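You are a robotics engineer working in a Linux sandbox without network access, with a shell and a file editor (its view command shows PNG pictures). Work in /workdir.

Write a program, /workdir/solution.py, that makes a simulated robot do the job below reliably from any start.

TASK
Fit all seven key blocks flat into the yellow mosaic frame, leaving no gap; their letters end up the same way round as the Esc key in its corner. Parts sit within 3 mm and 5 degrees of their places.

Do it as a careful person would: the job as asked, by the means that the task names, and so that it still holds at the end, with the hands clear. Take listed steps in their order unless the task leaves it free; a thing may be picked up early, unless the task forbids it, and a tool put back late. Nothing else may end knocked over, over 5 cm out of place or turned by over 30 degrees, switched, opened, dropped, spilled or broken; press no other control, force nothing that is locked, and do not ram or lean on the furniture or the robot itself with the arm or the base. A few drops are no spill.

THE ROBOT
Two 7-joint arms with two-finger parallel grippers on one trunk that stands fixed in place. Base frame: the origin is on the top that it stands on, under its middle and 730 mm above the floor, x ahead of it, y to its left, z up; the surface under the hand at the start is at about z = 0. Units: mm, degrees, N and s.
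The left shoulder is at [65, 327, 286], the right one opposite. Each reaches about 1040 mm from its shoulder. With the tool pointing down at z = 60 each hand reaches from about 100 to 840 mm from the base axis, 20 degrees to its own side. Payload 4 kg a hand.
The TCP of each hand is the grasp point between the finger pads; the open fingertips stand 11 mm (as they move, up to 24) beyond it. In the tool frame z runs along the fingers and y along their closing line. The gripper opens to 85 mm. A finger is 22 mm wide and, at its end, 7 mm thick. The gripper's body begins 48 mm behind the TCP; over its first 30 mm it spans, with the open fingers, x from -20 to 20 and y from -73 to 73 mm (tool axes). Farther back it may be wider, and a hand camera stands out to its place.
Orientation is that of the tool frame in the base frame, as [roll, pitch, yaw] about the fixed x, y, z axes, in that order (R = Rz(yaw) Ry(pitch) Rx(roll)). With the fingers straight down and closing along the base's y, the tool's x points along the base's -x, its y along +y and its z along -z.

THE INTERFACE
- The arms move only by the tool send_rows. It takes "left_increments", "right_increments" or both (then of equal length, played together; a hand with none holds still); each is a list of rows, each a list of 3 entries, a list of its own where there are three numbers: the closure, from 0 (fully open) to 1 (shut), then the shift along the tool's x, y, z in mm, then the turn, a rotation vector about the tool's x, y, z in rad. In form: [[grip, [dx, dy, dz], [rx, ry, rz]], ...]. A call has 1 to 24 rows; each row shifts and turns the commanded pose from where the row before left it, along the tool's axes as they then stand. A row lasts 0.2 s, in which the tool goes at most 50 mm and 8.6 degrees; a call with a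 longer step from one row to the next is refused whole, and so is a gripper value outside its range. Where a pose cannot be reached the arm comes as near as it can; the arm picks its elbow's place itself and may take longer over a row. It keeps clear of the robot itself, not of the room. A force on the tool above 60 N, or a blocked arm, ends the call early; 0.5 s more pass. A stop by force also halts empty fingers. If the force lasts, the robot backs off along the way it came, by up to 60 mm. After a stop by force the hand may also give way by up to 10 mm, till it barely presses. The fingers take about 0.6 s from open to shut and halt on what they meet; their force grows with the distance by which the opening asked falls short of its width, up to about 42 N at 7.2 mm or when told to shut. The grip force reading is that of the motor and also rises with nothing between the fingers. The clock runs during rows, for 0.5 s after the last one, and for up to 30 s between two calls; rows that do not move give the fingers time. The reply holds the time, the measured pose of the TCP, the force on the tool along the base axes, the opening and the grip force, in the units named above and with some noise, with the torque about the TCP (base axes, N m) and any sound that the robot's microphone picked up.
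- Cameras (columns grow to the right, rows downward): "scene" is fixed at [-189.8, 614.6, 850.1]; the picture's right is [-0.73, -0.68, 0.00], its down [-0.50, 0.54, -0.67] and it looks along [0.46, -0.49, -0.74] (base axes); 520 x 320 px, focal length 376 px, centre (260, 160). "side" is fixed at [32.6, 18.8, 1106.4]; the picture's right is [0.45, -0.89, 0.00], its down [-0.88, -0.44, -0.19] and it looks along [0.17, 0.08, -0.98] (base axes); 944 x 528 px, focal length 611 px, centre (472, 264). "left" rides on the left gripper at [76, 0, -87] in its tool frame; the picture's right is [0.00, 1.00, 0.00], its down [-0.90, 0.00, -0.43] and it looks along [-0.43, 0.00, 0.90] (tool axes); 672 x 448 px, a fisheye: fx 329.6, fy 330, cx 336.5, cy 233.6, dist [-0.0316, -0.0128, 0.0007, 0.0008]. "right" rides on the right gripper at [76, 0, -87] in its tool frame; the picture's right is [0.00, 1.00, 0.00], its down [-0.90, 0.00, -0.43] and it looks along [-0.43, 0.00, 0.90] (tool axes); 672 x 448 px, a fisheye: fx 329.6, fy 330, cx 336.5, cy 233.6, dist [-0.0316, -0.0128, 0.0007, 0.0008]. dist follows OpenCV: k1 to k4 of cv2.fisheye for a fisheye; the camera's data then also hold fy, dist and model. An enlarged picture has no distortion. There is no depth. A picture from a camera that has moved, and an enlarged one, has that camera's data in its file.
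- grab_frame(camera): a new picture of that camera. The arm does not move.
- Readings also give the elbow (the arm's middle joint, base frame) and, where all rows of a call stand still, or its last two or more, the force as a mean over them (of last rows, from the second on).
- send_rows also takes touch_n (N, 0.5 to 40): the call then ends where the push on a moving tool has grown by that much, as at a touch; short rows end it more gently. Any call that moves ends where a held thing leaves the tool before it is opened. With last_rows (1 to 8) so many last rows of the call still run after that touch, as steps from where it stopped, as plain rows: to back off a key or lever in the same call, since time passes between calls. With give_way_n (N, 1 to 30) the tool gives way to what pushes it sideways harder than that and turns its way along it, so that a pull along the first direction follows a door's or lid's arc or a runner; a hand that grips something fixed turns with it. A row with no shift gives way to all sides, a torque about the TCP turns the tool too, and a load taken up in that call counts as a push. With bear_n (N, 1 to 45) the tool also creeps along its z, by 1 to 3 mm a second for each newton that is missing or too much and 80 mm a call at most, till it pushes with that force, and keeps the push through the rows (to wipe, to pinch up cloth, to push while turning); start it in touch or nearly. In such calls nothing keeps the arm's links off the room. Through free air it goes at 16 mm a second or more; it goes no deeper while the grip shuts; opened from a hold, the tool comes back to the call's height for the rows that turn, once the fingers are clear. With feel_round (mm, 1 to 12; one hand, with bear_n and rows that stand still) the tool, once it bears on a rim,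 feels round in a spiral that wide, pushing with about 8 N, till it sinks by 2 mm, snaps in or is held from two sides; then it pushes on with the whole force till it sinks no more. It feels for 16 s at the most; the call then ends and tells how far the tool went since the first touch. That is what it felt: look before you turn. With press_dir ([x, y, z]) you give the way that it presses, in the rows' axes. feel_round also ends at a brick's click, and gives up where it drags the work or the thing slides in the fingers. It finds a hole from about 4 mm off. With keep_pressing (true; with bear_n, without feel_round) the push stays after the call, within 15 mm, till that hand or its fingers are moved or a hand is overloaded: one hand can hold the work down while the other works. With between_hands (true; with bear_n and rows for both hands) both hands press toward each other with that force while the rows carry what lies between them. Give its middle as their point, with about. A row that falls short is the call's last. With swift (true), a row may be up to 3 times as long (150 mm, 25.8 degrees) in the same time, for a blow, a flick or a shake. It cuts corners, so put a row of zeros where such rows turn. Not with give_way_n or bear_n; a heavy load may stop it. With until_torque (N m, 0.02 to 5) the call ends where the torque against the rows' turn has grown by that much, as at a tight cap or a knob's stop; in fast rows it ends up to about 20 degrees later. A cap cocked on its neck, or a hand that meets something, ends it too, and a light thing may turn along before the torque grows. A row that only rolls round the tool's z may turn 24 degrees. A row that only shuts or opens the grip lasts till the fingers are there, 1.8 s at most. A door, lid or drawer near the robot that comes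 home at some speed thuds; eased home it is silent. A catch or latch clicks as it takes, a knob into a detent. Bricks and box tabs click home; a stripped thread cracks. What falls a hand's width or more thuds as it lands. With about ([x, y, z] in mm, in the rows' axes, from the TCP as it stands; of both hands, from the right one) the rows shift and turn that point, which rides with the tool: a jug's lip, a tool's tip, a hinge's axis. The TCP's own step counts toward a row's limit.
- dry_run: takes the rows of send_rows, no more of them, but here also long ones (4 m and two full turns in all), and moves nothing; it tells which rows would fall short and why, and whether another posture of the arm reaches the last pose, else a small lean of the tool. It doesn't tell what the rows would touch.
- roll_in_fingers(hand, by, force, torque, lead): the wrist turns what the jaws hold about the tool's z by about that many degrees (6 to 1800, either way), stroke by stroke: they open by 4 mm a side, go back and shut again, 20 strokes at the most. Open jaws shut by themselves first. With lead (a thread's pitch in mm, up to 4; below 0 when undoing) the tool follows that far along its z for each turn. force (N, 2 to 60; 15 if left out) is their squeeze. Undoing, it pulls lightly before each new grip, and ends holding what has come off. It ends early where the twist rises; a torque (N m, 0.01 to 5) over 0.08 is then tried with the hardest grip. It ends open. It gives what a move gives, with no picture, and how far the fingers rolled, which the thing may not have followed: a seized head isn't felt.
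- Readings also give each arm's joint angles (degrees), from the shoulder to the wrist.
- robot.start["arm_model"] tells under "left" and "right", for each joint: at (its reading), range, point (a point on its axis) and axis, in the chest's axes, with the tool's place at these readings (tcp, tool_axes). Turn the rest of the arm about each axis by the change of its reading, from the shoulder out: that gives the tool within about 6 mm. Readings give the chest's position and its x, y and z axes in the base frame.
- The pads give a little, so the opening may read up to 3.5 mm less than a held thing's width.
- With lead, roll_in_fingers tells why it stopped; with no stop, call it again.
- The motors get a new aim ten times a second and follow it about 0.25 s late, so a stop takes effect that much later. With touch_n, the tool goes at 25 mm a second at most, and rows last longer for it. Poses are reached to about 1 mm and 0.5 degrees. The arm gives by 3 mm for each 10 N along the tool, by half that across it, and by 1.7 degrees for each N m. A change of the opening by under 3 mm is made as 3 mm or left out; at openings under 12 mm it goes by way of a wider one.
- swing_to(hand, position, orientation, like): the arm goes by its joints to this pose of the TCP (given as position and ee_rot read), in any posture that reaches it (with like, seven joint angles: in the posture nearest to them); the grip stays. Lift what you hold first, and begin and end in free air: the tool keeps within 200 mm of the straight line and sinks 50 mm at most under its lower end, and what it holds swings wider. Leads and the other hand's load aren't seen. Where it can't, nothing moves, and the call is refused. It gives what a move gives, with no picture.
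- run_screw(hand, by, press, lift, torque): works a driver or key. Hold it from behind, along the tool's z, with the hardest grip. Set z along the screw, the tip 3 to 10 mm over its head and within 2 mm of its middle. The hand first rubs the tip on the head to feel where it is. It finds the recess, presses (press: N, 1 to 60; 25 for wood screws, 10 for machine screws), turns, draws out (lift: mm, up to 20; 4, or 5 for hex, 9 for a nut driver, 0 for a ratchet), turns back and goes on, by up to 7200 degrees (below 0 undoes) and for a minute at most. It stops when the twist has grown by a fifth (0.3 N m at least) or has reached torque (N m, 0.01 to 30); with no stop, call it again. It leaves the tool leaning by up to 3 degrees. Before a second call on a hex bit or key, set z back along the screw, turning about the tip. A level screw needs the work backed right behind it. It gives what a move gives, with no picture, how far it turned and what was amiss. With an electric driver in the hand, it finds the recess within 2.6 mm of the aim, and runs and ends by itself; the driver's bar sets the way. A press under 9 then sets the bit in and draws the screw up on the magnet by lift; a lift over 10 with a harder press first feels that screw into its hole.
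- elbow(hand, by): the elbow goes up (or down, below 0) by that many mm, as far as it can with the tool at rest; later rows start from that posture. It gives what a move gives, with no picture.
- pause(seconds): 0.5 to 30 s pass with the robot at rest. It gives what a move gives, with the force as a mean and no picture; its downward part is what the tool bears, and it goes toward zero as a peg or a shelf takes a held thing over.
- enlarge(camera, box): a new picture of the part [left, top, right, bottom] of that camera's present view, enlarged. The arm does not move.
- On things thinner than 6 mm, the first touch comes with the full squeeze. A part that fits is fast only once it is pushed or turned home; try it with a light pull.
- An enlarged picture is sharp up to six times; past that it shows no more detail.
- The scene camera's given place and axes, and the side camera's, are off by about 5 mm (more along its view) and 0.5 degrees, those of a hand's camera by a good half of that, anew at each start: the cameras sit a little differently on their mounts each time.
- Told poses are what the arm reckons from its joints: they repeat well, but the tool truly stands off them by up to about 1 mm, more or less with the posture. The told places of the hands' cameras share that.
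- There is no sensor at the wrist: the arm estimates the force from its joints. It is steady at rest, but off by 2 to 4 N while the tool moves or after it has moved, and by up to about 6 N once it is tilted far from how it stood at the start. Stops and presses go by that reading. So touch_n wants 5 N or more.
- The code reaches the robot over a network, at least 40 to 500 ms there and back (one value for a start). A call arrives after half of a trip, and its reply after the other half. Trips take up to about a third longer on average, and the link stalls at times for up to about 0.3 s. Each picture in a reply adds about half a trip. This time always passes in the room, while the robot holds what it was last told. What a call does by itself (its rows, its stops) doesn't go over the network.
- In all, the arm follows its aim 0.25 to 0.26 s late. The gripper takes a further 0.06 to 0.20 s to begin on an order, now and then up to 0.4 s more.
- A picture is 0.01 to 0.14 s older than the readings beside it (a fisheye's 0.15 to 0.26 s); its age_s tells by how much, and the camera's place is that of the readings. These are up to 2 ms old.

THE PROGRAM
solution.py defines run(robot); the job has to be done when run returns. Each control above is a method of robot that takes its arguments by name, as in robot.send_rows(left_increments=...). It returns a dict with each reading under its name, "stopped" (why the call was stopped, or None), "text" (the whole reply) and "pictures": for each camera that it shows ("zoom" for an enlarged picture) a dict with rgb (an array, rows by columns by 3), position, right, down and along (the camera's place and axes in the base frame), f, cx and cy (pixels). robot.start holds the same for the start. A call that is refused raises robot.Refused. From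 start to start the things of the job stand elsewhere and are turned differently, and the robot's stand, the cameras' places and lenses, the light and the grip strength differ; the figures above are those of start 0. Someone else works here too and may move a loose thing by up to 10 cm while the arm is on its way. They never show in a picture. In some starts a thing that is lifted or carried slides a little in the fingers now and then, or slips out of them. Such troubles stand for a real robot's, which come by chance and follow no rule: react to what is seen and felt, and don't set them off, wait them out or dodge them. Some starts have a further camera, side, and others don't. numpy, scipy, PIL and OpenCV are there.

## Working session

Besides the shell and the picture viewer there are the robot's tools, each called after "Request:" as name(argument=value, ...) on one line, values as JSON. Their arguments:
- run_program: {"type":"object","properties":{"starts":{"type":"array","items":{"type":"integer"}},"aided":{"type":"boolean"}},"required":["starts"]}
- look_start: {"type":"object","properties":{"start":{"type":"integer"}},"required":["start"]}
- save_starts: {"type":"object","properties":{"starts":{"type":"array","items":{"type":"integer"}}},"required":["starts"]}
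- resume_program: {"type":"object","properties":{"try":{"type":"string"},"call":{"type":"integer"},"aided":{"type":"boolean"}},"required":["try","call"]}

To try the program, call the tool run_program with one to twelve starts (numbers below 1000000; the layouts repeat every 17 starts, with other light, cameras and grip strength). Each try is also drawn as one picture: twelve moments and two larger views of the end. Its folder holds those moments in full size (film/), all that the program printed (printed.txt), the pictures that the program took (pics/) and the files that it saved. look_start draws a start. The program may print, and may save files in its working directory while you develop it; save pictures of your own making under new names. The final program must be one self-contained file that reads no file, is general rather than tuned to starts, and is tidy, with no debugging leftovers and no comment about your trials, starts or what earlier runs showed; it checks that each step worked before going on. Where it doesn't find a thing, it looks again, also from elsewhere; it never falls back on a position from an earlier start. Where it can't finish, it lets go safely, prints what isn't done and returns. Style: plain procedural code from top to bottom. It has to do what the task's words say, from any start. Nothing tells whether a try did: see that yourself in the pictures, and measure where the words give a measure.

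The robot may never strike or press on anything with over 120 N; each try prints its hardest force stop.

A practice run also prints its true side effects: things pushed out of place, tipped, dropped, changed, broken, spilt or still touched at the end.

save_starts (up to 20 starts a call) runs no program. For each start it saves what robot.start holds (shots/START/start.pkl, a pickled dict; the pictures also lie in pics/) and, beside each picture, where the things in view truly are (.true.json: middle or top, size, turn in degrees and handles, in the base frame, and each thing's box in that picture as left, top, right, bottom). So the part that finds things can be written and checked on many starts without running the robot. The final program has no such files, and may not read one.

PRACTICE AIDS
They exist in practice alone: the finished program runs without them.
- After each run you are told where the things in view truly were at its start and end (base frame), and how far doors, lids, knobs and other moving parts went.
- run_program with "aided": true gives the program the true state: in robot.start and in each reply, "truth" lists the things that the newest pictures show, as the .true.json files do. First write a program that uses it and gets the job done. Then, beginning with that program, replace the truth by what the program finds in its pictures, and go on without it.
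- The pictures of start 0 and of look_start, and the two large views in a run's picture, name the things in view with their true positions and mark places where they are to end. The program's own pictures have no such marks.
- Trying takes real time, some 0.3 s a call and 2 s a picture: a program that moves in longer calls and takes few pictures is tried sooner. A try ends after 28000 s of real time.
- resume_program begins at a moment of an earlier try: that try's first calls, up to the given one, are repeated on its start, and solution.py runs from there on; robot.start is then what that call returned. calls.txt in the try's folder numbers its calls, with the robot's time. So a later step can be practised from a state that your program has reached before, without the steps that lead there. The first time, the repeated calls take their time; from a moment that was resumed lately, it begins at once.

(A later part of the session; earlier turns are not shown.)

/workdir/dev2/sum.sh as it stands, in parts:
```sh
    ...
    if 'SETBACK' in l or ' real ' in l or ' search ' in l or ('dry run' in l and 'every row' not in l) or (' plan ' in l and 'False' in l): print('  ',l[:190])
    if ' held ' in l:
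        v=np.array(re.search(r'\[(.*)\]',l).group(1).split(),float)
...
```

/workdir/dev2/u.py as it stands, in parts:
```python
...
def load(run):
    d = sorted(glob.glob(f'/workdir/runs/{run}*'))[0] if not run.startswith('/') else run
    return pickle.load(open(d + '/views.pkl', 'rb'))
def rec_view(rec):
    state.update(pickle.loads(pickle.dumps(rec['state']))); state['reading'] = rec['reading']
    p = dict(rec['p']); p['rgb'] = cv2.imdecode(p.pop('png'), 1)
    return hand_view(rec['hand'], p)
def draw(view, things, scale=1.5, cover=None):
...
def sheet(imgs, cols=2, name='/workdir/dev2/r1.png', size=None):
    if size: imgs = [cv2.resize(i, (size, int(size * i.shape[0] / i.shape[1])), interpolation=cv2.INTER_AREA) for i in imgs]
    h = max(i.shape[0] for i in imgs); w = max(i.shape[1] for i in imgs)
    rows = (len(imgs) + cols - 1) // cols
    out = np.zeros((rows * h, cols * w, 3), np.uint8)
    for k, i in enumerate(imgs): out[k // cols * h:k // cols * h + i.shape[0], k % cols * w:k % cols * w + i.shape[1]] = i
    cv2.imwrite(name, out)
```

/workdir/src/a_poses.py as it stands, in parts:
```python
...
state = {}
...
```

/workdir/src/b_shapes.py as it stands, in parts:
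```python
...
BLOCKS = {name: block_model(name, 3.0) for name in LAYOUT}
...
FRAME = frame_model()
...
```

```bash
cd /workdir; sed -i "s/if ' held ' in l:/if l.split()[1:2]==['held']:/" dev2/sum.sh; grep -B14 -A14 "SETBACK move_block (blue)" runs/010_start1/log.txt | cut -c1-200; grep -B6 -A32 "SETBACK" runs/010_start7/log.txt | cut -c1-220
```

```text
7.3    try cream True 0.33 True 5.62
7.3 found grey 0.69 [347.84 574.16  20.  ] ([344.42 570.66  17.82] -11.10 0.93)
7.3 PIC 7 survey/scan/close_view
7.3    try red True 0.75 True 6.47
7.3 found red 0.75 [259.26 -29.83  20.  ] ([244.08 -46.6   17.82] 52.57 0.51)
40.3   > r 5  [332. -37. 400.] err [-0.2   0.27  0.  ] q [ 46  11   0  76   0  92 150] F [0.2, -1.8, -3.2] w 85.30 
40.3 PIC 8 survey/scan/wide_view
40.3 PIC 9 survey/scan/close_view
40.3    try green True 0.65 True 11.24
40.3 found green 0.65 [ 270.97 -149.74   20.  ] ([ 273.79 -149.44   23.14] 36.96 1.03)
45.0   > l 9  [200. 572. 470.] err [-0.4   0.01  0.3 ] q [ -31   -4   25   80    2  103 -137] F [-1.7, 1.0, 0.5] w 85.30 
48.1   > r 12  [407. 184. 149.] err [ 0.62 -0.23 -0.7 ] q [ 56  49   1  58  -1  71 122] F [-2.0, -3.5, 0.4] w 85.30 
48.1 PIC 10 ready/calibrate/close_view
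48.1 frame 0.35 [ 1.74  2.25  0.5  -0.12 -0.01  0.36]
48.1 SETBACK move_block (blue) the frame is not where it was
49.7   > r 2  [406. 184. 150.] err [ 0.52 -0.33 -0.3 ] q [ 56  49   1  59  -1  71 122] F [-2.0, -3.3, 0.5] w 85.30 
50.7   > r 2  [406. 184. 150.] err [ 0.52 -0.33 -0.3 ] q [ 56  49   1  59  -1  71 122] F [-2.0, -3.3, 0.4] w 85.30 
55.0   > r 18  [ 330. -257.  470.] err [-0.36  0.13  0.  ] q [ 28  -3  12  80   0 103 120] F [0.5, -1.3, -1.3] w 85.30 
60.5   > l 24  [380. 174. 250.] err [-0.54 -0.3  -0.3 ] q [ 12  11 -16 105   3  63 -76] F [-0.4, 0.0, 0.6] w 85.30 
60.5 PIC 11 search/scan/wide_view
60.5 PIC 12 scan/find_frame/close_view
60.5 frame 0.66 [  -8.76   -2.28   -3.73   -1.01   -0.1  -179.88]
66.6   > l 16  [199. 572. 470.] err [-0.7   0.01  0.4 ] q [-31  -4  25  80   2 103 -74] F [-0.7, -0.3, 1.2] w 85.30 
70.9   > r 18  [398. 175. 150.] err [ 0.89  0.33 -0.3 ] q [ 56  48   1  62   0  69 121] F [-0.5, -2.5, -1.8] w 85.30 
70.9 PIC 13 ready/calibrate/close_view
70.9 frame 0.67 [-4.46 -4.62  0.86 -0.19 -0.04  0.31]
76.4   > r 21  [375. 163. 150.] err [ 0.84 -0.08  0.  ] q [ 71  46  29  69 -22  69  15] F [-1.0, -2.1, 0.1] w 85.30 
76.4 PIC 14 ready/calibrate/close_view
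76.4 frame 0.62 [-6.07 -2.71 -0.61 -0.19 -0.05  0.31]
399.6 last look cream 0.59 [-0.15  0.01  0.   -0.    0.   -0.01]
401.7   > l 3  [254. 361.  86.] err [-0.57  0.79 -0.23] q [ 19  27  32 133 -13  44  25] F [0.1, 0.7, 0.5] w 31.60 
404.4   > l 9 touch_n [245. 360.  56.] err [ 1.15 -0.78 -0.12] q [ 16  31  29 136 -17  36  29] F [0.4, -0.3, 0.7] w 31.60 
406.1   > l 2  [245. 360.  56.] err [ 1.45 -0.58  0.08] q [ 16  31  29 136 -17  36  29] F [0.2, 0.0, 0.7] w 16.10 
407.6   > l 3  [244. 360. 105.] err [ 1.05 -0.68 -0.19] q [ 20  23  33 133 -10  46  23] F [0.2, -0.2, 0.3] w 16.10 
409.5   > l 16  [310. 303. 106.] err [-40.38 200.57   1.36] q [ 33  25  25 124  -2  48  30] F [-0.6, 0.5, 0.3] w 0.00 stopped in row 7 (left hand): the held thing left the tool; the commanded pose is now the measured one
409.5 SETBACK move_block (cream) stopped in row 7 (left hand): the held thing left the tool; the commanded pose is now the measured one
411.0   > l 2  [310. 303. 106.] err [-0.1 -0.3 -0.2] q [ 33  25  25 124  -2  48  30] F [-0.2, 0.6, 0.1] w 31.90 
412.3   > l 2  [310. 303. 106.] err [-0.1 -0.3 -0.2] q [ 33  25  25 124  -2  48  30] F [-0.2, 0.7, 0.1] w 31.90 
415.2   > l 7  [411. 162. 160.] err [ 0.16 -0.57  0.3 ] q [ 35  21  13 110  -6  49  41] F [1.0, 0.1, -0.6] w 85.20 
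415.2 PIC 61 check_mosaic/track_frame/close_view
415.2 frame 0.71 [0.1  0.58 0.54 0.   0.   0.  ]
418.3   > l 7  [257.  77. 160.] err [-0.16 -0.09 -0.1 ] q [ 60  13  10 122  -3  44  13] F [0.3, -0.7, -0.6] w 85.20 
418.3 PIC 62 check_mosaic/track_frame/close_view
418.3 frame 0.72 [ 0.62 -0.34 -0.46  0.    0.   -0.04]
418.3 check blue 0.72 True 1.38 [ 0.4   1.11 -0.48  0.44  0.29 -0.14]
418.3 check red 0.69 True 0.95 [ 0.17  0.65 -0.31  0.17  0.47  0.17]
418.3 check green 0.68 True 1.66 [-0.79  0.16 -0.77  0.29  0.14 -1.16]
418.3 check grey 0.67 True 1.10 [-0.75 -0.01 -0.32  0.66  0.12 -0.49]
418.3 check black 0.72 True 1.24 [-0.19  0.84 -0.3   0.3   0.06 -0.53]
418.3 check orange 0.73 True 1.23 [-1.02  0.02 -0.44 -0.18  0.47 -0.04]
425.9   > l 21  [295. 296. 249.] err [-0.25  0.32 -0.9 ] q [ 44  -7  32 124   4  62 -79] F [1.1, 0.2, -1.3] w 85.20 
425.9 PIC 63 search/scan/wide_view
425.9 PIC 64 search/scan/close_view
425.9    try cream True 0.60 True 11.69
425.9 found cream 0.60 [279.48 334.29  20.  ] ([280.4  337.25  23.14] 64.09 0.48)
431.0   > l 12  [267. 271. 142.] err [-0.12  0.2  -0.94] q [ 46   3  33 140  -3  36 -12] F [1.0, 2.0, -0.6] w 85.20 
431.0 PIC 65 move_block/look_at/close_view
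433.6   > l 6  [263. 403. 142.] err [-0.1   0.26 -0.64] q [ 22   4  45 140  -5  36  25] F [0.5, -0.1, -0.1] w 85.20 
433.6 PIC 66 move_block/look_at/close_view
433.6    try cream True 0.69 True 10.30
433.6 found cream 0.69 [280.4  337.25  23.14] ([280.31 337.44  21.49] 64.17 0.13)
433.6 stereo cream 0.61 [-0.19 -0.06 -0.56 -0.12 -0.04 -0.2 ] 9.70 0.18
433.6 plan cream left True -17.35 [   0.     -7.72   46.51 -122.05  122.05   10.68] [ -4.34 271.48  55.86   3.56   9.17 -21.69] [-44.47 393.98  57.81   8.4    5.43 -57.14]
433.6 dry run every row is in reach
438.1   > l 6  [294. 327. 128.] err [-0.65 -0.34 -1.66] q [ 35  16  37 132  -7  43  32] F [1.5, -0.2, -0.1] w 31.90 
438.1 PIC 67 move_block/take/close_view
438.1 last look cream 0.60 [ 0.06 -0.33 -0.    0.    0.   -0.09]
440.2   > l 3  [288. 331.  86.] err [ 0.07  0.7  -1.29] q [ 30  22  33 136 -13  33  39] F [-0.9, -0.5, -0.5] w 31.90 
```

Request:
run_program(starts=[5,6,9,10,11,13,14,15,16,17,19,20])

```text
start 5: the program ran to its end; ended at 412 s after 225 calls; force stops 0; side effects: none; picture: runs/011_start5/film.png
truly, at the start (base frame, mm): mosaic frame middle [395.0, -230.0, 14.0], turned -56.0 degrees; blue key block middle [439.0, -600.0, 26.0], turned 175.0 degrees; red key block middle [363.0, -403.0, 23.0], turned -77.0 degrees; cream key block middle [315.0, 39.0, 26.0], turned -154.0 degrees; green key block middle [288.0, -585.0, 26.0], turned -101.0 degrees; black key block middle [418.0, 5.0, 26.0], turned -126.0 degrees; orange key block middle [476.0, 97.0, 22.0], turned 116.0 degrees; grey key block middle [295.0, 189.0, 20.0], turned 30.0 degrees; right block board middle [348.0, -548.0, 5.0], turned -109.0 degrees; left block board middle [339.0, 38.0, 5.0],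 turned -92.0 degrees
truly, at the end (base frame, mm): mosaic frame middle [396.0, -229.0, 14.0], turned -56.0 degrees; blue key block middle [440.0, -224.0, 28.0], turned -56.0 degrees; red key block middle [415.0, -205.0, 28.0], turned -56.0 degrees; cream key block middle [409.0, -231.0, 28.0], turned -56.0 degrees; green key block middle [375.0, -197.0, 28.0], turned -56.0 degrees; black key block middle [402.0, -273.0, 28.0], turned -55.0 degrees; orange key block middle [370.0, -260.0, 28.0], turned -56.0 degrees; grey key block middle [356.0, -222.0, 28.0], turned -56.0 degrees
move_block orange: it has slid too far in the fingers
Done: all seven blocks lie flat in the frame.

start 6: the program ran to its end; ended at 371 s after 197 calls; force stops 0; side effects: none; picture: runs/011_start6/film.png
truly, at the start (base frame, mm): mosaic frame middle [362.0, 171.0, 14.0], turned -8.0 degrees; blue key block middle [423.0, -124.0, 26.0], turned 39.0 degrees; red key block middle [345.0, -253.0, 26.0], turned 175.0 degrees; cream key block middle [332.0, 322.0, 26.0], turned -172.0 degrees; green key block middle [392.0, 4.0, 22.0], turned -134.0 degrees; black key block middle [454.0, 318.0, 26.0], turned 159.0 degrees; orange key block middle [378.0, 542.0, 26.0], turned -179.0 degrees; grey key block middle [279.0, 515.0, 26.0], turned -159.0 degrees; left block board middle [348.0, 418.0, 5.0], turned -89.0 degrees; right block board middle [371.0, -143.0, 5.0], turned -84.0 degrees
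truly, at the end (base frame, mm): mosaic frame middle [362.0, 171.0, 14.0], turned -8.0 degrees; blue key block middle [387.0, 207.0, 28.0], turned -8.0 degrees; red key block middle [357.0, 201.0, 28.0], turned -8.0 degrees; cream key block middle [373.0, 180.0, 28.0], turned -8.0 degrees; green key block middle [325.0, 176.0, 28.0], turned -8.0 degrees; black key block middle [398.0, 147.0, 28.0], turned -8.0 degrees; orange key block middle [367.0, 132.0, 28.0], turned -8.0 degrees; grey key block middle [330.0, 146.0, 28.0], turned -8.0 degrees
Done: all seven blocks lie flat in the frame.

start 9: the program ran to its end; ended at 384 s after 196 calls; force stops 0; side effects: none; picture: runs/011_start9/film.png
truly, at the start (base frame, mm): mosaic frame middle [411.0, 222.0, 14.0], turned -95.0 degrees; blue key block middle [436.0, -129.0, 26.0], turned 17.0 degrees; red key block middle [351.0, -218.0, 26.0], turned -24.0 degrees; cream key block middle [290.0, 389.0, 26.0], turned 155.0 degrees; green key block middle [441.0, 23.0, 26.0], turned 115.0 degrees; black key block middle [440.0, 405.0, 26.0], turned 171.0 degrees; orange key block middle [396.0, 519.0, 26.0], turned 69.0 degrees; grey key block middle [382.0, 620.0, 26.0], turned 50.0 degrees; right block board middle [370.0, -101.0, 5.0], turned -77.0 degrees; left block board middle [333.0, 479.0, 5.0], turned -87.0 degrees
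truly, at the end (base frame, mm): mosaic frame middle [411.0, 223.0, 14.0], turned -95.0 degrees; blue key block middle [448.0, 200.0, 28.0], turned -95.0 degrees; red key block middle [441.0, 229.0, 28.0], turned -95.0 degrees; cream key block middle [420.0, 212.0, 28.0], turned -95.0 degrees; green key block middle [414.0, 261.0, 28.0], turned -95.0 degrees; black key block middle [389.0, 186.0, 28.0], turned -95.0 degrees; orange key block middle [372.0, 217.0, 28.0], turned -95.0 degrees; grey key block middle [384.0, 254.0, 28.0], turned -95.0 degrees
Done: all seven blocks lie flat in the frame.

start 10: the program ran to its end; ended at 357 s after 194 calls; force stops 0; side effects: none; picture: runs/011_start10/film.png
truly, at the start (base frame, mm): mosaic frame middle [482.0, -51.0, 14.0], turned 88.0 degrees; blue key block middle [455.0, -240.0, 22.0], turned -104.0 degrees; red key block middle [354.0, -211.0, 26.0], turned 73.0 degrees; cream key block middle [360.0, 175.0, 26.0], turned 55.0 degrees; green key block middle [367.0, -368.0, 26.0], turned -37.0 degrees; black key block middle [400.0, 366.0, 22.0], turned 83.0 degrees; orange key block middle [293.0, 285.0, 26.0], turned 6.0 degrees; grey key block middle [298.0, 380.0, 22.0], turned 104.0 degrees; right block board middle [286.0, -320.0, 5.0], turned -111.0 degrees; left block board middle [348.0, 230.0, 5.0], turned -90.0 degrees
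truly, at the end (base frame, mm): mosaic frame middle [482.0, -51.0, 14.0], turned 88.0 degrees; blue key block middle [444.0, -30.0, 28.0], turned 88.0 degrees; red key block middle [453.0, -60.0, 28.0], turned 88.0 degrees; cream key block middle [474.0, -42.0, 28.0], turned 88.0 degrees; green key block middle [481.0, -90.0, 28.0], turned 87.0 degrees; black key block middle [504.0, -14.0, 28.0], turned 88.0 degrees; orange key block middle [522.0, -44.0, 28.0], turned 88.0 degrees; grey key block middle [510.0, -81.0, 28.0], turned 87.0 degrees
Done: all seven blocks lie flat in the frame.

start 11: the program ran to its end; ended at 405 s after 196 calls; force stops 0; side effects: none; picture: runs/011_start11/film.png
truly, at the start (base frame, mm): mosaic frame middle [483.0, 32.0, 14.0], turned -24.0 degrees; blue key block middle [454.0, -280.0, 26.0], turned -128.0 degrees; red key block middle [296.0, -339.0, 26.0], turned -169.0 degrees; cream key block middle [359.0, 279.0, 26.0], turned 39.0 degrees; green key block middle [471.0, -160.0, 24.0], turned -168.0 degrees; black key block middle [391.0, 419.0, 26.0], turned -128.0 degrees; orange key block middle [282.0, 385.0, 26.0], turned -17.0 degrees; grey key block middle [467.0, 328.0, 25.0], turned 109.0 degrees; left block board middle [342.0, 304.0, 5.0], turned -95.0 degrees; right block board middle [345.0, -257.0, 5.0], turned -110.0 degrees
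truly, at the end (base frame, mm): mosaic frame middle [483.0, 32.0, 14.0], turned -24.0 degrees; blue key block middle [517.0, 60.0, 28.0], turned -24.0 degrees; red key block middle [486.0, 63.0, 28.0], turned -24.0 degrees; cream key block middle [495.0, 37.0, 28.0], turned -24.0 degrees; green key block middle [448.0, 48.0, 28.0], turned -25.0 degrees; black key block middle [511.0, -1.0, 28.0], turned -24.0 degrees; orange key block middle [476.0, -7.0, 28.0], turned -24.0 degrees; grey key block middle [445.0, 18.0, 28.0], turned -24.0 degrees
Done: all seven blocks lie flat in the frame.

start 13: the program ran to its end; ended at 379 s after 197 calls; force stops 0; side effects: none; picture: runs/011_start13/film.png
truly, at the start (base frame, mm): mosaic frame middle [378.0, -288.0, 14.0], turned 84.0 degrees; blue key block middle [383.0, -547.0, 26.0], turned 122.0 degrees; red key block middle [322.0, -437.0, 26.0], turned 98.0 degrees; cream key block middle [294.0, 40.0, 26.0], turned 46.0 degrees; green key block middle [379.0, -660.0, 26.0], turned -113.0 degrees; black key block middle [426.0, -91.0, 26.0], turned 169.0 degrees; orange key block middle [401.0, 39.0, 26.0], turned -107.0 degrees; grey key block middle [404.0, 137.0, 26.0], turned -116.0 degrees; right block board middle [348.0, -540.0, 5.0], turned -90.0 degrees; left block board middle [347.0, 17.0, 5.0], turned -80.0 degrees
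truly, at the end (base frame, mm): mosaic frame middle [378.0, -288.0, 14.0], turned 84.0 degrees; blue key block middle [341.0, -265.0, 28.0], turned 84.0 degrees; red key block middle [348.0, -294.0, 28.0], turned 84.0 degrees; cream key block middle [369.0, -277.0, 28.0], turned 83.0 degrees; green key block middle [373.0, -326.0, 28.0], turned 83.0 degrees; black key block middle [401.0, -252.0, 28.0], turned 84.0 degrees; orange key block middle [417.0, -282.0, 28.0], turned 84.0 degrees; grey key block middle [404.0, -320.0, 28.0], turned 84.0 degrees
Done: all seven blocks lie flat in the frame.

start 14: the program ran to its end; ended at 511 s after 227 calls; force stops 0; side effects: none; picture: runs/011_start14/film.png
truly, at the start (base frame, mm): mosaic frame middle [385.0, 150.0, 14.0], turned -11.0 degrees; blue key block middle [318.0, -278.0, 21.0], turned -3.0 degrees; red key block middle [483.0, -18.0, 23.0], turned 6.0 degrees; cream key block middle [350.0, 397.0, 26.0], turned -86.0 degrees; green key block middle [398.0, -192.0, 26.0], turned 90.0 degrees; black key block middle [310.0, 288.0, 26.0], turned 96.0 degrees; orange key block middle [467.0, 522.0, 23.0], turned -130.0 degrees; grey key block middle [494.0, 342.0, 21.0], turned -19.0 degrees; right block board middle [350.0, -131.0, 5.0], turned -89.0 degrees; left block board middle [342.0, 422.0, 5.0], turned -85.0 degrees
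truly, at the end (base frame, mm): mosaic frame middle [385.0, 150.0, 14.0], turned -11.0 degrees; blue key block middle [411.0, 184.0, 28.0], turned -11.0 degrees; red key block middle [380.0, 181.0, 28.0], turned -11.0 degrees; cream key block middle [396.0, 157.0, 28.0], turned -11.0 degrees; green key block middle [347.0, 158.0, 28.0], turned -12.0 degrees; black key block middle [419.0, 124.0, 28.0], turned -11.0 degrees; orange key block middle [385.0, 111.0, 28.0], turned -11.0 degrees; grey key block middle [350.0, 128.0, 28.0], turned -12.0 degrees
move_block blue: the frame is not where it was
move_block green: stopped in row 23 (right hand): the held thing left the tool; the commanded pose is now the measured one
Done: all seven blocks lie flat in the frame.

start 15: the program ran to its end; ended at 399 s after 193 calls; force stops 0; side effects: none; picture: runs/011_start15/film.png
truly, at the start (base frame, mm): mosaic frame middle [467.0, 10.0, 14.0], turned 138.0 degrees; blue key block middle [448.0, -319.0, 26.0], turned -171.0 degrees; red key block middle [347.0, -382.0, 23.0], turned 1.0 degrees; cream key block middle [289.0, 320.0, 26.0], turned -108.0 degrees; green key block middle [323.0, -267.0, 26.0], turned 177.0 degrees; black key block middle [401.0, 283.0, 26.0], turned 116.0 degrees; orange key block middle [396.0, 475.0, 26.0], turned -103.0 degrees; grey key block middle [463.0, 404.0, 24.0], turned 18.0 degrees; right block board middle [365.0, -247.0, 5.0], turned -92.0 degrees; left block board middle [315.0, 363.0, 5.0], turned -106.0 degrees
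truly, at the end (base frame, mm): mosaic frame middle [467.0, 10.0, 14.0], turned 138.0 degrees; blue key block middle [426.0, -5.0, 28.0], turned 138.0 degrees; red key block middle [455.0, -18.0, 28.0], turned 137.0 degrees; cream key block middle [454.0, 10.0, 28.0], turned 137.0 degrees; green key block middle [496.0, -16.0, 28.0], turned 137.0 degrees; black key block middle [451.0, 51.0, 28.0], turned 138.0 degrees; orange key block middle [486.0, 45.0, 28.0], turned 137.0 degrees; grey key block middle [508.0, 12.0, 28.0], turned 138.0 degrees
Done: all seven blocks lie flat in the frame.

start 16: the program ran to its end; ended at 530 s after 294 calls; force stops 0; side effects: none; picture: runs/011_start16/film.png
truly, at the start (base frame, mm): mosaic frame middle [300.0, 190.0, 14.0], turned 71.0 degrees; blue key block middle [368.0, 37.0, 17.0], turned -22.0 degrees; red key block middle [217.0, -133.0, 26.0], turned -87.0 degrees; cream key block middle [193.0, 438.0, 26.0], turned -167.0 degrees; green key block middle [310.0, -207.0, 26.0], turned -146.0 degrees; black key block middle [375.0, 447.0, 22.0], turned 112.0 degrees; orange key block middle [183.0, 549.0, 26.0], turned 4.0 degrees; grey key block middle [362.0, 585.0, 26.0], turned 88.0 degrees; right block board middle [260.0, -109.0, 5.0], turned -94.0 degrees; left block board middle [236.0, 492.0, 5.0], turned -92.0 degrees
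truly, at the end (base frame, mm): mosaic frame middle [300.0, 190.0, 14.0], turned 71.0 degrees; blue key block middle [270.0, 221.0, 28.0], turned 71.0 degrees; red key block middle [269.0, 190.0, 28.0], turned 71.0 degrees; cream key block middle [293.0, 203.0, 28.0], turned 70.0 degrees; green key block middle [361.0, 43.0, 19.0], turned -127.0 degrees; black key block middle [330.0, 220.0, 28.0], turned 70.0 degrees; orange key block middle [339.0, 185.0, 28.0], turned 70.0 degrees; grey key block middle [317.0, 153.0, 28.0], turned 70.0 degrees
move_block green: stopped in row 21 (right hand): the held thing left the tool; the commanded pose is now the measured one
move_block green: no hand can take it as it lies
move_block green: it is not where it was
move_block green: no hand can take it as it lies
move_block orange: stopped in row 6 (left hand): the held thing left the tool; the commanded pose is now the measured one
move_block orange: stopped in row 6 (left hand): the held thing left the tool; the commanded pose is now the measured one
move_block green: no hand can take it as it lies
move_block green: no hand can take it as it lies
move_block green: no hand can take it as it lies
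move_block green: no hand can take it as it lies
Not done: these blocks are not in their places: green

start 17: the program ran to its end; ended at 1414 s after 581 calls; force stops 0; side effects: none; picture: runs/011_start17/film.png
truly, at the start (base frame, mm): mosaic frame middle [260.0, 69.0, 14.0], turned 35.0 degrees; blue key block middle [354.0, -316.0, 26.0], turned -138.0 degrees; red key block middle [268.0, -189.0, 26.0], turned 160.0 degrees; cream key block middle [308.0, 319.0, 26.0], turned -111.0 degrees; green key block middle [394.0, -199.0, 26.0], turned -16.0 degrees; black key block middle [392.0, 321.0, 26.0], turned 161.0 degrees; orange key block middle [261.0, 516.0, 26.0], turned -126.0 degrees; grey key block middle [426.0, 478.0, 26.0], turned -129.0 degrees; right block board middle [321.0, -228.0, 5.0], turned -106.0 degrees; left block board middle [313.0, 433.0, 5.0], turned -85.0 degrees
truly, at the end (base frame, mm): mosaic frame middle [260.0, 69.0, 14.0], turned 35.0 degrees; blue key block middle [379.0, -172.0, 26.0], turned -173.0 degrees; red key block middle [244.0, 45.0, 28.0], turned 125.0 degrees; cream key block middle [248.0, 72.0, 28.0], turned 125.0 degrees; green key block middle [284.0, 38.0, 28.0], turned 125.0 degrees; black key block middle [254.0, 112.0, 28.0], turned 125.0 degrees; orange key block middle [287.0, 99.0, 28.0], turned 125.0 degrees; grey key block middle [301.0, 62.0, 28.0], turned 125.0 degrees
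move_block blue: it does not go in
move_block blue: it does not go in
move_block blue: it does not go in
move_block blue: it does not go in
move_block blue: it does not go in
move_block blue: stopped in row 8 (right hand): the held thing left the tool; the commanded pose is now the measured one
move_block blue: it does not go in
move_block blue: it does not go in
Not done: these blocks are not in their places: blue

start 19: the program ran to its end; ended at 462 s after 253 calls; force stops 0; side effects: none; picture: runs/011_start19/film.png
truly, at the start (base frame, mm): mosaic frame middle [270.0, 189.0, 14.0], turned 157.0 degrees; blue key block middle [462.0, -84.0, 18.0], turned -71.0 degrees; red key block middle [321.0, 38.0, 24.0], turned -111.0 degrees; cream key block middle [429.0, 327.0, 17.0], turned 154.0 degrees; green key block middle [364.0, -185.0, 26.0], turned -90.0 degrees; black key block middle [439.0, 445.0, 22.0], turned -149.0 degrees; orange key block middle [281.0, 616.0, 22.0], turned 180.0 degrees; grey key block middle [322.0, 404.0, 26.0], turned 167.0 degrees; left block board middle [298.0, 480.0, 5.0], turned -90.0 degrees; right block board middle [296.0, -108.0, 5.0], turned -73.0 degrees
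truly, at the end (base frame, mm): mosaic frame middle [270.0, 188.0, 14.0], turned 158.0 degrees; blue key block middle [236.0, 160.0, 28.0], turned 157.0 degrees; red key block middle [267.0, 158.0, 28.0], turned 157.0 degrees; cream key block middle [257.0, 183.0, 28.0], turned 157.0 degrees; green key block middle [305.0, 174.0, 28.0], turned 157.0 degrees; black key block middle [241.0, 220.0, 28.0], turned 157.0 degrees; orange key block middle [275.0, 227.0, 28.0], turned 158.0 degrees; grey key block middle [307.0, 204.0, 28.0], turned 157.0 degrees
move_block green: stopped in row 9 (right hand): the held thing left the tool; the commanded pose is now the measured one
Done: all seven blocks lie flat in the frame.

start 20: the program ran to its end; ended at 358 s after 200 calls; force stops 0; side effects: none; picture: runs/011_start20/film.png
truly, at the start (base frame, mm): mosaic frame middle [325.0, 118.0, 14.0], turned -42.0 degrees; blue key block middle [279.0, -75.0, 26.0], turned 62.0 degrees; red key block middle [221.0, 2.0, 26.0], turned -151.0 degrees; cream key block middle [529.0, 340.0, 26.0], turned -145.0 degrees; green key block middle [83.0, -151.0, 26.0], turned 153.0 degrees; black key block middle [546.0, 242.0, 26.0], turned 41.0 degrees; orange key block middle [566.0, 422.0, 26.0], turned -42.0 degrees; grey key block middle [692.0, 324.0, 26.0], turned 74.0 degrees; left block board middle [562.0, 344.0, 5.0], turned -138.0 degrees; right block board middle [179.0, -86.0, 5.0], turned -134.0 degrees
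truly, at the end (base frame, mm): mosaic frame middle [325.0, 118.0, 14.0], turned -42.0 degrees; blue key block middle [365.0, 134.0, 28.0], turned -41.0 degrees; red key block middle [337.0, 146.0, 28.0], turned -42.0 degrees; cream key block middle [339.0, 118.0, 28.0], turned -42.0 degrees; green key block middle [296.0, 143.0, 28.0], turned -42.0 degrees; black key block middle [341.0, 77.0, 28.0], turned -41.0 degrees; orange key block middle [305.0, 83.0, 28.0], turned -41.0 degrees; grey key block middle [284.0, 116.0, 28.0], turned -42.0 degrees
Done: all seven blocks lie flat in the frame.
```

```bash
/workdir/dev2/sum.sh 011
```

```text
== /workdir/runs/011_start10
 found ora:0.65 red:0.75 cre:0.56 bla:0.65 blu:0.75 gre:0.74 gre:0.69 blu:0.70 red:0.72 gre:0.71 gre:0.71 bla:0.77 ora:0.77 cre:0.65
 stereo 0.62 0.56 0.60 0.54 0.67 0.59 0.56 | last 0.67 0.61 0.65 0.69 0.62 0.62 0.63 | held 0.67 0.64 0.70 0.63 0.74 0.64 0.62
 lowest -0.54 7.21 7.87 2.19 -1.78 8.06 9.92
 frame min 0.63  check min 0.63 gap max 1.97
 touch 0.9 0.8 -0.5 3.0 0.1 -0.2 -0.3
   84.2 held blue 0.67 [ 2.26  1.04 -1.86  0.    0.4  -0.06]
   262.5 held black 0.74 [ 0.56 -0.27 -2.85  0.   -0.44  0.09]
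   356.9 real 527.28 cpu 64.63
== /workdir/runs/011_start11
 found bla:0.64 cre:0.55 gre:0.70 ora:0.73 blu:0.67 gre:0.59 red:0.69 blu:0.79 red:0.74 gre:0.82 gre:0.65 bla:0.72 ora:0.72 cre:0.60
 stereo 0.75 0.67 0.65 0.63 0.60 0.68 0.55 | last 0.72 0.72 0.62 0.62 0.71 0.53 0.64 | held 0.68 0.72 0.72 0.65 0.74 0.59 0.60
 lowest 10.23 9.77 -0.75 0.03 9.63 9.12 9.95
 frame min 0.54  check min 0.54 gap max 2.32
 touch 0.9 -0.9 0.1 0.1 1.0 0.2 2.2
   381.1 held cream 0.60 [ 1.33  0.07 -2.28  0.    0.   -0.66]
   404.6 real 588.62 cpu 79.31
== /workdir/runs/011_start13
 found ora:0.70 bla:0.76 cre:0.53 gre:0.69 red:0.74 blu:0.79 gre:0.72 blu:0.71 red:0.71 gre:0.75 gre:0.73 bla:0.74 ora:0.79 cre:0.66
 stereo 0.69 0.58 0.65 0.63 0.65 0.64 0.61 | last 0.67 0.70 0.74 0.67 0.79 0.64 0.65 | held 0.75 0.68 0.68 0.71 0.79 0.71 0.67
 lowest 8.77 8.09 8.21 8.48 9.62 8.75 8.73
 frame min 0.62  check min 0.62 gap max 2.05
 touch 0.6 -0.4 0.2 -0.4 0.6 1.9 -0.5
   378.6 real 523.11 cpu 62.87
== /workdir/runs/011_start14
 found cre:0.46 bla:0.71 ora:0.61 red:0.71 gre:0.68 gre:0.68 blu:0.72 blu:0.76 red:0.64 gre:0.71 gre:0.74 gre:0.73 gre:0.70 bla:0.71 ora:0.66 cre:0.57
 stereo 0.64 0.64 0.63 0.66 0.60 0.67 0.63 0.47 | last 0.66 0.66 0.66 0.64 0.59 0.68 0.63 0.51 | held 0.69 0.67 0.70 0.59 0.75 0.70 0.56
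 lowest 0.58 -0.10 8.50 8.73 0.26 8.66 0.17 7.77
 frame min 0.34  check min 0.54 gap max 1.83
 touch 0.4 -0.8 0.5 0.2 -0.2 0.3 0.3
   66.2 SETBACK move_block (blue) the frame is not where it was
   231.8   > r 24  [413.  -6. 102.] err [  3.7  -15.99  -0.62] q [ 51  36  13  96 -10  48  22] F [0.7, 0.1, 2.3] w 0.00 stopped in row 23 (right hand): the held thing left the tool; the commanded pose is now the measured one
   231.8 SETBACK move_block (green) stopped in row 23 (right hand): the held thing left the tool; the commanded pose is now the measured one
   384.2 held black 0.75 [ 1.75 -0.05  3.05  0.06 -3.97 -0.05]
   510.9 real 638.55 cpu 73.00
== /workdir/runs/011_start15
 found bla:0.73 cre:0.57 gre:0.71 blu:0.73 ora:0.62 gre:0.69 red:0.69 blu:0.78 red:0.74 gre:0.76 gre:0.73 bla:0.75 ora:0.75 cre:0.66
 stereo 0.57 0.65 0.50 0.72 0.71 0.68 0.63 | last 0.73 0.70 0.73 0.57 0.77 0.67 0.64 | held 0.71 0.69 0.69 0.62 0.76 0.71 0.71
 lowest 10.94 1.27 10.36 0.04 9.58 9.32 9.25
 frame min 0.64  check min 0.61 gap max 2.56
 touch 0.0 0.6 1.4 1.0 0.6 0.5 0.8
   129.8 held red 0.69 [ 2.36  0.23 -0.54  0.   -1.59 -0.43]
   326.7 held orange 0.71 [ 2.49  0.57 -0.44 -0.01  0.36 -0.4 ]
   398.5 real 527.19 cpu 61.59
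== /workdir/runs/011_start16
 found bla:0.70 blu:0.72 gre:0.68 red:0.67 gre:0.68 cre:0.58 ora:0.71 blu:0.77 red:0.77 gre:0.71 gre:0.76 gre:0.79 Non:0.42 gre:0.76 gre:0.78 gre:0.78 gre:0.80 bla:0.73 ora:0.78 ora:0.74 ora:0.76 ora:0.72 ora:0.74 cre:0.72 gre:0.75 gre:0.79 gre:0.74 gre:0.79
 stereo 0.56 0.61 0.60 0.65 0.65 0.67 0.63 0.67 0.59 0.69 0.69 0.61 0.70 0.68 0.71 0.62 | last 0.70 0.71 0.70 0.67 0.62 0.73 0.73 0.74 0.70 0.68 | held 0.74 0.70 0.72 0.74 0.63 0.73
 lowest -1.01 9.78 8.85 1.05 0.86 -0.75 8.59 0.35 11.03 8.44 8.86 9.23 0.12 -0.48 -1.03 -0.45
 frame min 0.63  check min 0.66 gap max 1.71
 touch -0.6 0.2 0.1 0.0 0.4 -1.1
   82.9 held blue 0.74 [-1.62  1.01  4.89  0.   -0.15 -0.04]
   139.9 held red 0.70 [ 2.17  1.07  3.83 -0.01  4.36  0.09]
   177.7   > r 24  [338.  34. 102.] err [  8.93 -44.17  -0.1 ] q [ 56  34   5 101  -3  44  41] F [-0.1, 0.1, 1.6] w 0.00 stopped in row 21 (right hand): the held thing left the tool; the commanded pose is now the measured one
   177.7 SETBACK move_block (green) stopped in row 21 (right hand): the held thing left the tool; the commanded pose is now the measured one
   204.3 SETBACK move_block (green) no hand can take it as it lies
   212.3 SETBACK move_block (green) it is not where it was
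   231.1 SETBACK move_block (green) no hand can take it as it lies
   244.0 plan grey left False -31.84 [ -0.     8.31  47.44 116.4  116.4  -20.53] [ 34.07 410.38  49.44   2.41   1.96 143.44] [-47.84 513.29  46.94 -14.82  13.42  47.84]
   291.4 held grey 0.72 [ 2.42  0.85  0.46 -0.06 -3.64  0.03]
   365.8   > l 14  [299. 468. 102.] err [-33.36 279.67  -0.3 ] q [-10  17  23 134 -13  29  18] F [-1.4, 0.4, 0.3] w 0.00 stopped in row 6 (left hand): the held thing left the tool; the commanded pose is now the measured one
   365.8 SETBACK move_block (orange) stopped in row 6 (left hand): the held thing left the tool; the commanded pose is now the measured one
   402.4   > l 12  [339. 405. 103.] err [  6.92 217.07   0.8 ] q [ 10  19  32 132 -20  31   1] F [-0.7, 0.6, 0.2] w 0.00 stopped in row 6 (left hand): the held thing left the tool; the commanded pose is now the measured one
   402.4 SETBACK move_block (orange) stopped in row 6 (left hand): the held thing left the tool; the commanded pose is now the measured one
   495.8 SETBACK move_block (green) no hand can take it as it lies
   503.8 SETBACK move_block (green) no hand can take it as it lies
   512.2 SETBACK move_block (green) no hand can take it as it lies
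   520.0 SETBACK move_block (green) no hand can take it as it lies
   529.7 real 737.47 cpu 107.94
== /workdir/runs/011_start17
 found bla:0.71 cre:0.53 gre:0.72 ora:0.75 red:0.65 blu:0.74 gre:0.73 blu:0.79 blu:0.79 blu:0.78 blu:0.78 red:0.75 gre:0.73 gre:0.73 bla:0.67 ora:0.75 cre:0.68 blu:0.79 blu:0.78 blu:0.76 blu:0.71 blu:0.79
 stereo 0.74 0.74 0.74 0.71 0.66 0.67 0.66 0.64 0.69 0.65 0.71 0.66 0.59 0.72 | last 0.76 0.75 0.72 0.59 0.69 0.74 0.66 0.70 0.65 0.66 0.63 0.62 0.74 0.71 | held 0.69 0.68 0.70 0.69 0.68 0.67 0.69 0.68 0.70 0.68 0.69 0.69 0.74 0.73 0.76 0.77 0.66 0.71 0.64 0.81 0.71 0.76 0.74 0.69 0.71 0.70 0.72 0.77 0.79 0.70 0.76 0.77 0.71 0.74 0.78
 lowest 8.86 9.22 8.82 8.66 9.28 9.68 8.89 9.21 8.21 9.53 8.45 8.73 8.81 9.09
 frame min 0.44  check min 0.60 gap max 2.48
 touch 18.2 18.5 17.4 18.5 18.5 18.2 17.0 18.6 18.7 18.4 18.4 18.4 18.8 18.4 18.4 18.4 18.0 18.8 18.3 19.0 18.1 18.0 17.9 17.2 18.3 18.2 18.4 18.1 1.1 1.3 0.8 0.1 1.9 32.4 3.3 2.7 18.1 17.9 17.7 18.1 18.1 17.7 17.6 18.2 18.1 16.9 17.4 17.5 17.9 17.3 17.9 17.9 17.9 17.9 17.9 17.7 17.6
   97.2 held blue 0.69 [1.74 1.15 3.83 0.01 1.02 0.05]
   134.2 held blue 0.70 [-0.4   0.17 -0.67  0.02  6.22 -0.19]
   188.9 SETBACK move_block (blue) it does not go in
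   243.2 held blue 0.68 [ 2.34  1.27  2.89  0.02  0.56 -0.02]
   334.6 SETBACK move_block (blue) it does not go in
   388.7 held blue 0.70 [ 2.69  1.28 -1.38 -0.01  0.71 -0.05]
   481.0 SETBACK move_block (blue) it does not go in
   626.5 SETBACK move_block (blue) it does not go in
   721.5 held green 0.71 [-0.23 -0.66  2.45 -0.   -7.   -0.19]
   879.2 held orange 0.71 [ 2.5   0.05 -1.91 -0.01 -3.83 -0.37]
   1079.1 SETBACK move_block (blue) it does not go in
   1122.3   > r 16  [ 355. -128.  102.] err [ 150.69 -194.58   -0.8 ] q [ 49  25  20 120 -14  36 -25] F [-0.2, -0.9, -2.9] w 0.00 stopped in row 8 (right hand): the held thing left the tool; the commanded pose is now the measured one
   1122.3 SETBACK move_block (blue) stopped in row 8 (right hand): the held thing left the tool; the commanded pose is now the measured one
   1163.5 held blue 0.77 [-0.49 -0.72  5.65  0.01  0.49 -0.33]
   1200.6 held blue 0.70 [ 0.57  0.23  0.48 -0.04 -3.07  0.37]
   1255.4 SETBACK move_block (blue) it does not go in
   1388.4 SETBACK move_block (blue) it does not go in
   1413.6 real 1440.51 cpu 107.88
== /workdir/runs/011_start19
 found bla:0.79 cre:0.60 ora:0.65 gre:0.71 gre:0.73 red:0.70 Non:0.42 blu:0.62 blu:0.65 blu:0.72 red:0.78 gre:0.74 gre:0.78 gre:0.76 gre:0.74 bla:0.73 bla:0.72 ora:0.68 cre:0.56
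 stereo 0.65 0.69 0.71 0.67 0.65 0.55 0.53 0.54 0.53 0.45 | last 0.67 0.73 0.69 0.70 0.62 0.64 0.72 0.57 0.53 0.53 | held 0.72 0.67 0.72 0.65 0.74 0.70 0.62
 lowest -1.00 8.74 -0.59 8.62 7.42 12.00 2.22 -0.65 -1.54 -0.59
 frame min 0.56  check min 0.61 gap max 1.79
 touch 0.5 1.1 1.2 0.3 0.5 1.2 0.9
   97.4 plan blue right False 7.88 [ -0.   -24.3   32.5  -69.28 -69.28 -69.28] [ 29.71 497.56  31.67   0.34   2.06 -10.67] [  77.98  477.91   44.49  -40.16   44.58 -137.98]
   213.6   > r 18  [379. -40. 103.] err [  78.65 -226.9     0.3 ] q [ 49  31  10 106  -7  43   6] F [-0.7, -1.1, 0.6] w 0.00 stopped in row 9 (right hand): the held thing left the tool; the commanded pose is now the measured one
   213.6 SETBACK move_block (green) stopped in row 9 (right hand): the held thing left the tool; the commanded pose is now the measured one
   244.8 held green 0.72 [ 0.63 -0.7  -2.85  0.   -0.55  0.15]
   303.0 held grey 0.65 [-0.21 -0.32  3.38 -0.02 -4.61  0.28]
   323.6 plan black left False -41.59 [   0.     -4.22   46.51 -122.05  122.05   10.68] [ 17.76 440.59  53.6   -3.3    8.57 102.49] [-17.99 475.04  46.01  -3.09   9.51  17.99]
   408.1 held orange 0.70 [ 1.37  0.35 -2.71 -0.   -0.26  0.09]
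   461.9 real 715.88 cpu 101.73
== /workdir/runs/011_start20
 found bla:0.73 cre:0.59 ora:0.74 gre:0.69 red:0.69 blu:0.75 gre:0.76 blu:0.73 red:0.73 gre:0.74 gre:0.77 bla:0.67 ora:0.66 cre:0.60
 stereo 0.59 0.55 0.67 0.56 0.60 0.50 0.55 | last 0.53 0.61 0.70 0.69 0.73 0.69 0.59 | held 0.68 0.72 0.77 0.69 0.71 0.66 0.64
 lowest 6.02 7.67 8.40 9.22 10.06 10.50 9.64
 frame min 0.61  check min 0.59 gap max 3.08
 touch 0.6 -0.4 0.3 0.4 -0.1 0.8 0.9
   90.2 held blue 0.68 [ 2.42  0.7  -1.03 -0.07 -1.39  0.03]
   125.2 held red 0.72 [-0.64 -0.87  2.24 -0.01 -2.47  0.01]
   358.0 real 519.18 cpu 62.32
== /workdir/runs/011_start5
 found cre:0.53 bla:0.73 red:0.70 ora:0.80 gre:0.69 blu:0.75 gre:0.71 blu:0.73 red:0.71 gre:0.71 gre:0.77 bla:0.71 ora:0.69 ora:0.68 cre:0.71
 stereo 0.71 0.61 0.63 0.57 0.67 0.55 0.55 0.55 | last 0.74 0.68 0.74 0.77 0.65 0.57 0.66 0.67 | held 0.66 0.70 0.79 0.67 0.81 0.63 0.63 0.64 0.65
 lowest 9.50 -0.04 9.71 0.71 7.89 -0.65 2.17 9.11
 frame min 0.60  check min 0.64 gap max 1.79
 touch 2.0 0.1 0.1 0.9 0.5 4.1 4.2 2.7 0.9
   251.6 held black 0.81 [-0.16  0.17 -2.91 -0.04 -0.45 -0.08]
   292.0 held orange 0.63 [ 2.95  0.15 -4.67  0.04  1.22 -0.52]
   303.1 held orange 0.63 [ 0.51 -0.17 -0.12 -0.02 -8.55 -0.3 ]
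   303.1 SETBACK move_block (orange) it has slid too far in the fingers
   411.4 real 590.51 cpu 70.18
== /workdir/runs/011_start6
 found bla:0.72 gre:0.74 cre:0.54 ora:0.65 gre:0.66 blu:0.73 red:0.68 blu:0.75 red:0.72 gre:0.75 gre:0.73 bla:0.80 ora:0.71 cre:0.64
 stereo 0.74 0.60 0.60 0.70 0.75 0.60 0.60 | last 0.72 0.71 0.62 0.71 0.71 0.66 0.60 | held 0.67 0.71 0.75 0.72 0.81 0.67 0.68
 lowest 9.26 10.04 -1.44 9.17 9.17 7.89 8.44
 frame min 0.65  check min 0.63 gap max 2.47
 touch 0.2 -0.2 0.4 0.5 0.1 2.3 0.9
   163.7 held green 0.75 [-1.    0.23 -2.36 -0.07 -1.54 -0.52]
   304.7 held orange 0.67 [ 3.06 -0.31 -3.73 -0.   -2.02 -0.52]
   349.4 held cream 0.68 [ 2.84 -0.12 -2.23  0.01 -1.29 -0.22]
   370.4 real 536.52 cpu 64.65
== /workdir/runs/011_start9
 found cre:0.52 bla:0.82 gre:0.71 ora:0.67 blu:0.68 gre:0.68 red:0.65 blu:0.75 red:0.74 gre:0.75 gre:0.68 bla:0.77 ora:0.70 cre:0.60
 stereo 0.74 0.69 0.71 0.52 0.62 0.61 0.54 | last 0.77 0.73 0.73 0.56 0.73 0.73 0.62 | held 0.65 0.67 0.70 0.72 0.81 0.72 0.67
 lowest 9.38 9.57 9.27 7.99 8.44 9.20 7.76
 frame min 0.56  check min 0.61 gap max 1.82
 touch 1.9 -0.2 0.6 1.6 0.2 -0.6 0.3
   361.8 held cream 0.67 [ 2.24  0.01 -2.29 -0.04 -0.46 -0.05]
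   383.6 real 534.01 cpu 65.26
```

```bash
cd /workdir; grep -E "found green|stereo green" runs/011_start16/log.txt | cut -c1-150; grep -hE -A28 "held thing left" runs/01[01]*/log.txt | grep -E "found|SETBACK" | cut -c1-150 | head -50; grep -m8 " frame \|calibration" runs/011_start17/log.txt | cut -c1-150
cd dev2; cat > t5.py <<'EOF'
from u import *
V = load('011_start16')
ks = [i for i, r in enumerate(V) if 'look_at' in r['tag']][-2:]
ims = []
for k in ks:
    v = rec_view(V[k]); p = state['loose']['green']
    ims.append(draw(v, [(BLOCKS['green'], p, (0, 255, 255), 'green')], 1.0))
V = load('011_start17')
for k in [i for i, r in enumerate(V) if 'find_frame' in r['tag'] or 'calibrate' in r['tag']][:4]:
    v = rec_view(V[k]); state['frame'] = V[k + 1]['state']['frame']
    ims.append(draw(v, [(FRAME, state['frame'], (255, 0, 255), 'frame')], 1.0))
sheet(ims, 3, size=520)
EOF
python t5.py
```

```text
19.8 found green 0.68 [ 311.34 -207.14   20.  ] ([ 306.63 -203.73   20.62] -146.38 0.97)
160.0 found green 0.71 [ 306.63 -203.73   20.62] ([ 308.68 -208.53   21.93] -146.58 0.21)
160.0 stereo green 0.60 [ 0.61 -0.21 -1.43  1.03 -0.41 -0.27] 8.85 1.00
189.2 found green 0.76 [355.72  32.66  20.  ] ([356.77  41.54  20.43] -127.99 129.74)
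204.3 found green 0.79 [356.77  41.54  20.43] ([356.11  41.49  20.11] -127.86 129.78)
204.3 stereo green 0.65 [-0.43 -0.17 -0.25 -0.12 -0.29  0.36] 1.05 129.66
218.2 found green 0.76 [355.52  31.71  20.  ] ([356.3   41.32  20.09] -128.02 129.80)
231.1 found green 0.78 [356.3   41.32  20.09] ([356.04  41.56  20.3 ] -128.01 129.82)
231.1 stereo green 0.65 [-0.16 -0.06 -0.09 -0.05 -0.17  0.21] 0.86 129.74
495.8 found green 0.75 [356.09  41.67  20.54] ([357.15  41.33  19.25] -127.99 129.96)
495.8 stereo green 0.70 [-0.27 -0.36 -0.43  0.21  0.14 -0.21] 0.12 129.91
503.8 found green 0.79 [357.11  41.2   19.81] ([357.44  41.65  20.69] -127.84 129.83)
503.8 stereo green 0.68 [ 1.29  0.65  0.62 -0.22  0.08  0.23] -0.48 130.03
512.2 found green 0.74 [356.99  41.26  19.26] ([357.    40.61  19.42] -128.00 129.96)
512.2 stereo green 0.71 [ 0.19  0.75  0.24 -0.04  0.13  0.09] -1.03 130.08
520.0 found green 0.79 [356.8   41.02  18.75] ([357.4   41.93  20.71] -127.72 129.79)
520.0 stereo green 0.62 [ 1.34  0.68  0.58 -0.19  0.13  0.2 ] -0.45 130.02
240.4 SETBACK move_block (grey) stopped in row 5 (left hand): the held thing left the tool; the commanded pose is now the measured one
254.6 found grey 0.70 [353.87 487.57  20.  ] ([356.97 486.43  20.57] 131.88 0.30)
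260.6 found grey 0.67 [356.97 486.43  20.57] ([356.1  486.45  21.54] 131.86 0.21)
409.5 SETBACK move_block (cream) stopped in row 7 (left hand): the held thing left the tool; the commanded pose is now the measured one
425.9 found cream 0.60 [279.48 334.29  20.  ] ([280.4  337.25  23.14] 64.09 0.48)
433.6 found cream 0.69 [280.4  337.25  23.14] ([280.31 337.44  21.49] 64.17 0.13)
231.8 SETBACK move_block (green) stopped in row 23 (right hand): the held thing left the tool; the commanded pose is now the measured one
245.4 found green 0.74 [429.62 -27.93  20.  ] ([425.65 -28.51  22.49] -144.34 0.72)
253.4 found green 0.73 [425.65 -28.51  22.49] ([426.03 -28.97  21.03] -144.31 0.17)
177.7 SETBACK move_block (green) stopped in row 21 (right hand): the held thing left the tool; the commanded pose is now the measured one
189.2 found green 0.76 [355.72  32.66  20.  ] ([356.77  41.54  20.43] -127.99 129.74)
204.3 found green 0.79 [356.77  41.54  20.43] ([356.11  41.49  20.11] -127.86 129.78)
365.8 SETBACK move_block (orange) stopped in row 6 (left hand): the held thing left the tool; the commanded pose is now the measured one
381.7 found orange 0.74 [269.47 513.99  20.  ] ([268.67 515.91  24.68] 15.03 0.68)
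387.5 found orange 0.76 [268.67 515.91  24.68] ([267.96 514.62  20.95] 14.94 0.26)
402.4 SETBACK move_block (orange) stopped in row 6 (left hand): the held thing left the tool; the commanded pose is now the measured one
416.2 found orange 0.72 [320.64 455.07  20.  ] ([318.26 456.47  23.83] 27.35 0.54)
422.1 found orange 0.74 [318.26 456.47  23.83] ([316.93 455.77  21.05] 27.17 0.08)
1122.3 SETBACK move_block (blue) stopped in row 8 (right hand): the held thing left the tool; the commanded pose is now the measured one
1138.3 found blue 0.76 [ 370.73 -178.77   20.  ] ([ 369.4  -177.05   22.97] -173.32 0.73)
1145.0 found blue 0.71 [ 369.4  -177.05   22.97] ([ 370.   -177.92   21.19] -173.28 0.32)
213.6 SETBACK move_block (green) stopped in row 9 (right hand): the held thing left the tool; the commanded pose is now the measured one
225.1 found green 0.78 [388.93 -85.34  20.  ] ([385.9  -84.3   21.77] -155.91 1.12)
230.3 found green 0.76 [385.9  -84.3   21.77] ([385.71 -84.55  21.16] -156.11 0.23)
12.8 frame 0.83 [-2.25 -4.31  2.14  0.46 -0.38 95.3 ]
53.9 frame 0.51 [-3.34 -0.67  0.75  0.11 -0.14  0.12]
60.1 frame 0.56 [-3.84 -0.16  0.6  -0.01 -0.17  0.14]
66.3 frame 0.50 [-3.13 -0.05  0.8  -0.22  0.01  0.14]
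66.3 calibration [ -0.64  -0.92   0.45  -0.09   0.08   0.05 259.93  70.   125.43] [ 0.04  0.02  0.08 -0.13 -1.78 -0.18 -0.07  0.02 -0.21  0.17 -0.43  
97.2 frame 0.78 [ 0.13 -0.43  0.09  0.    0.   -0.03]
106.3 frame 0.79 [ 0.1   0.06 -0.24  0.    0.    0.04]
134.2 frame 0.79 [-0.22 -0.01  0.02  0.    0.   -0.03]
```

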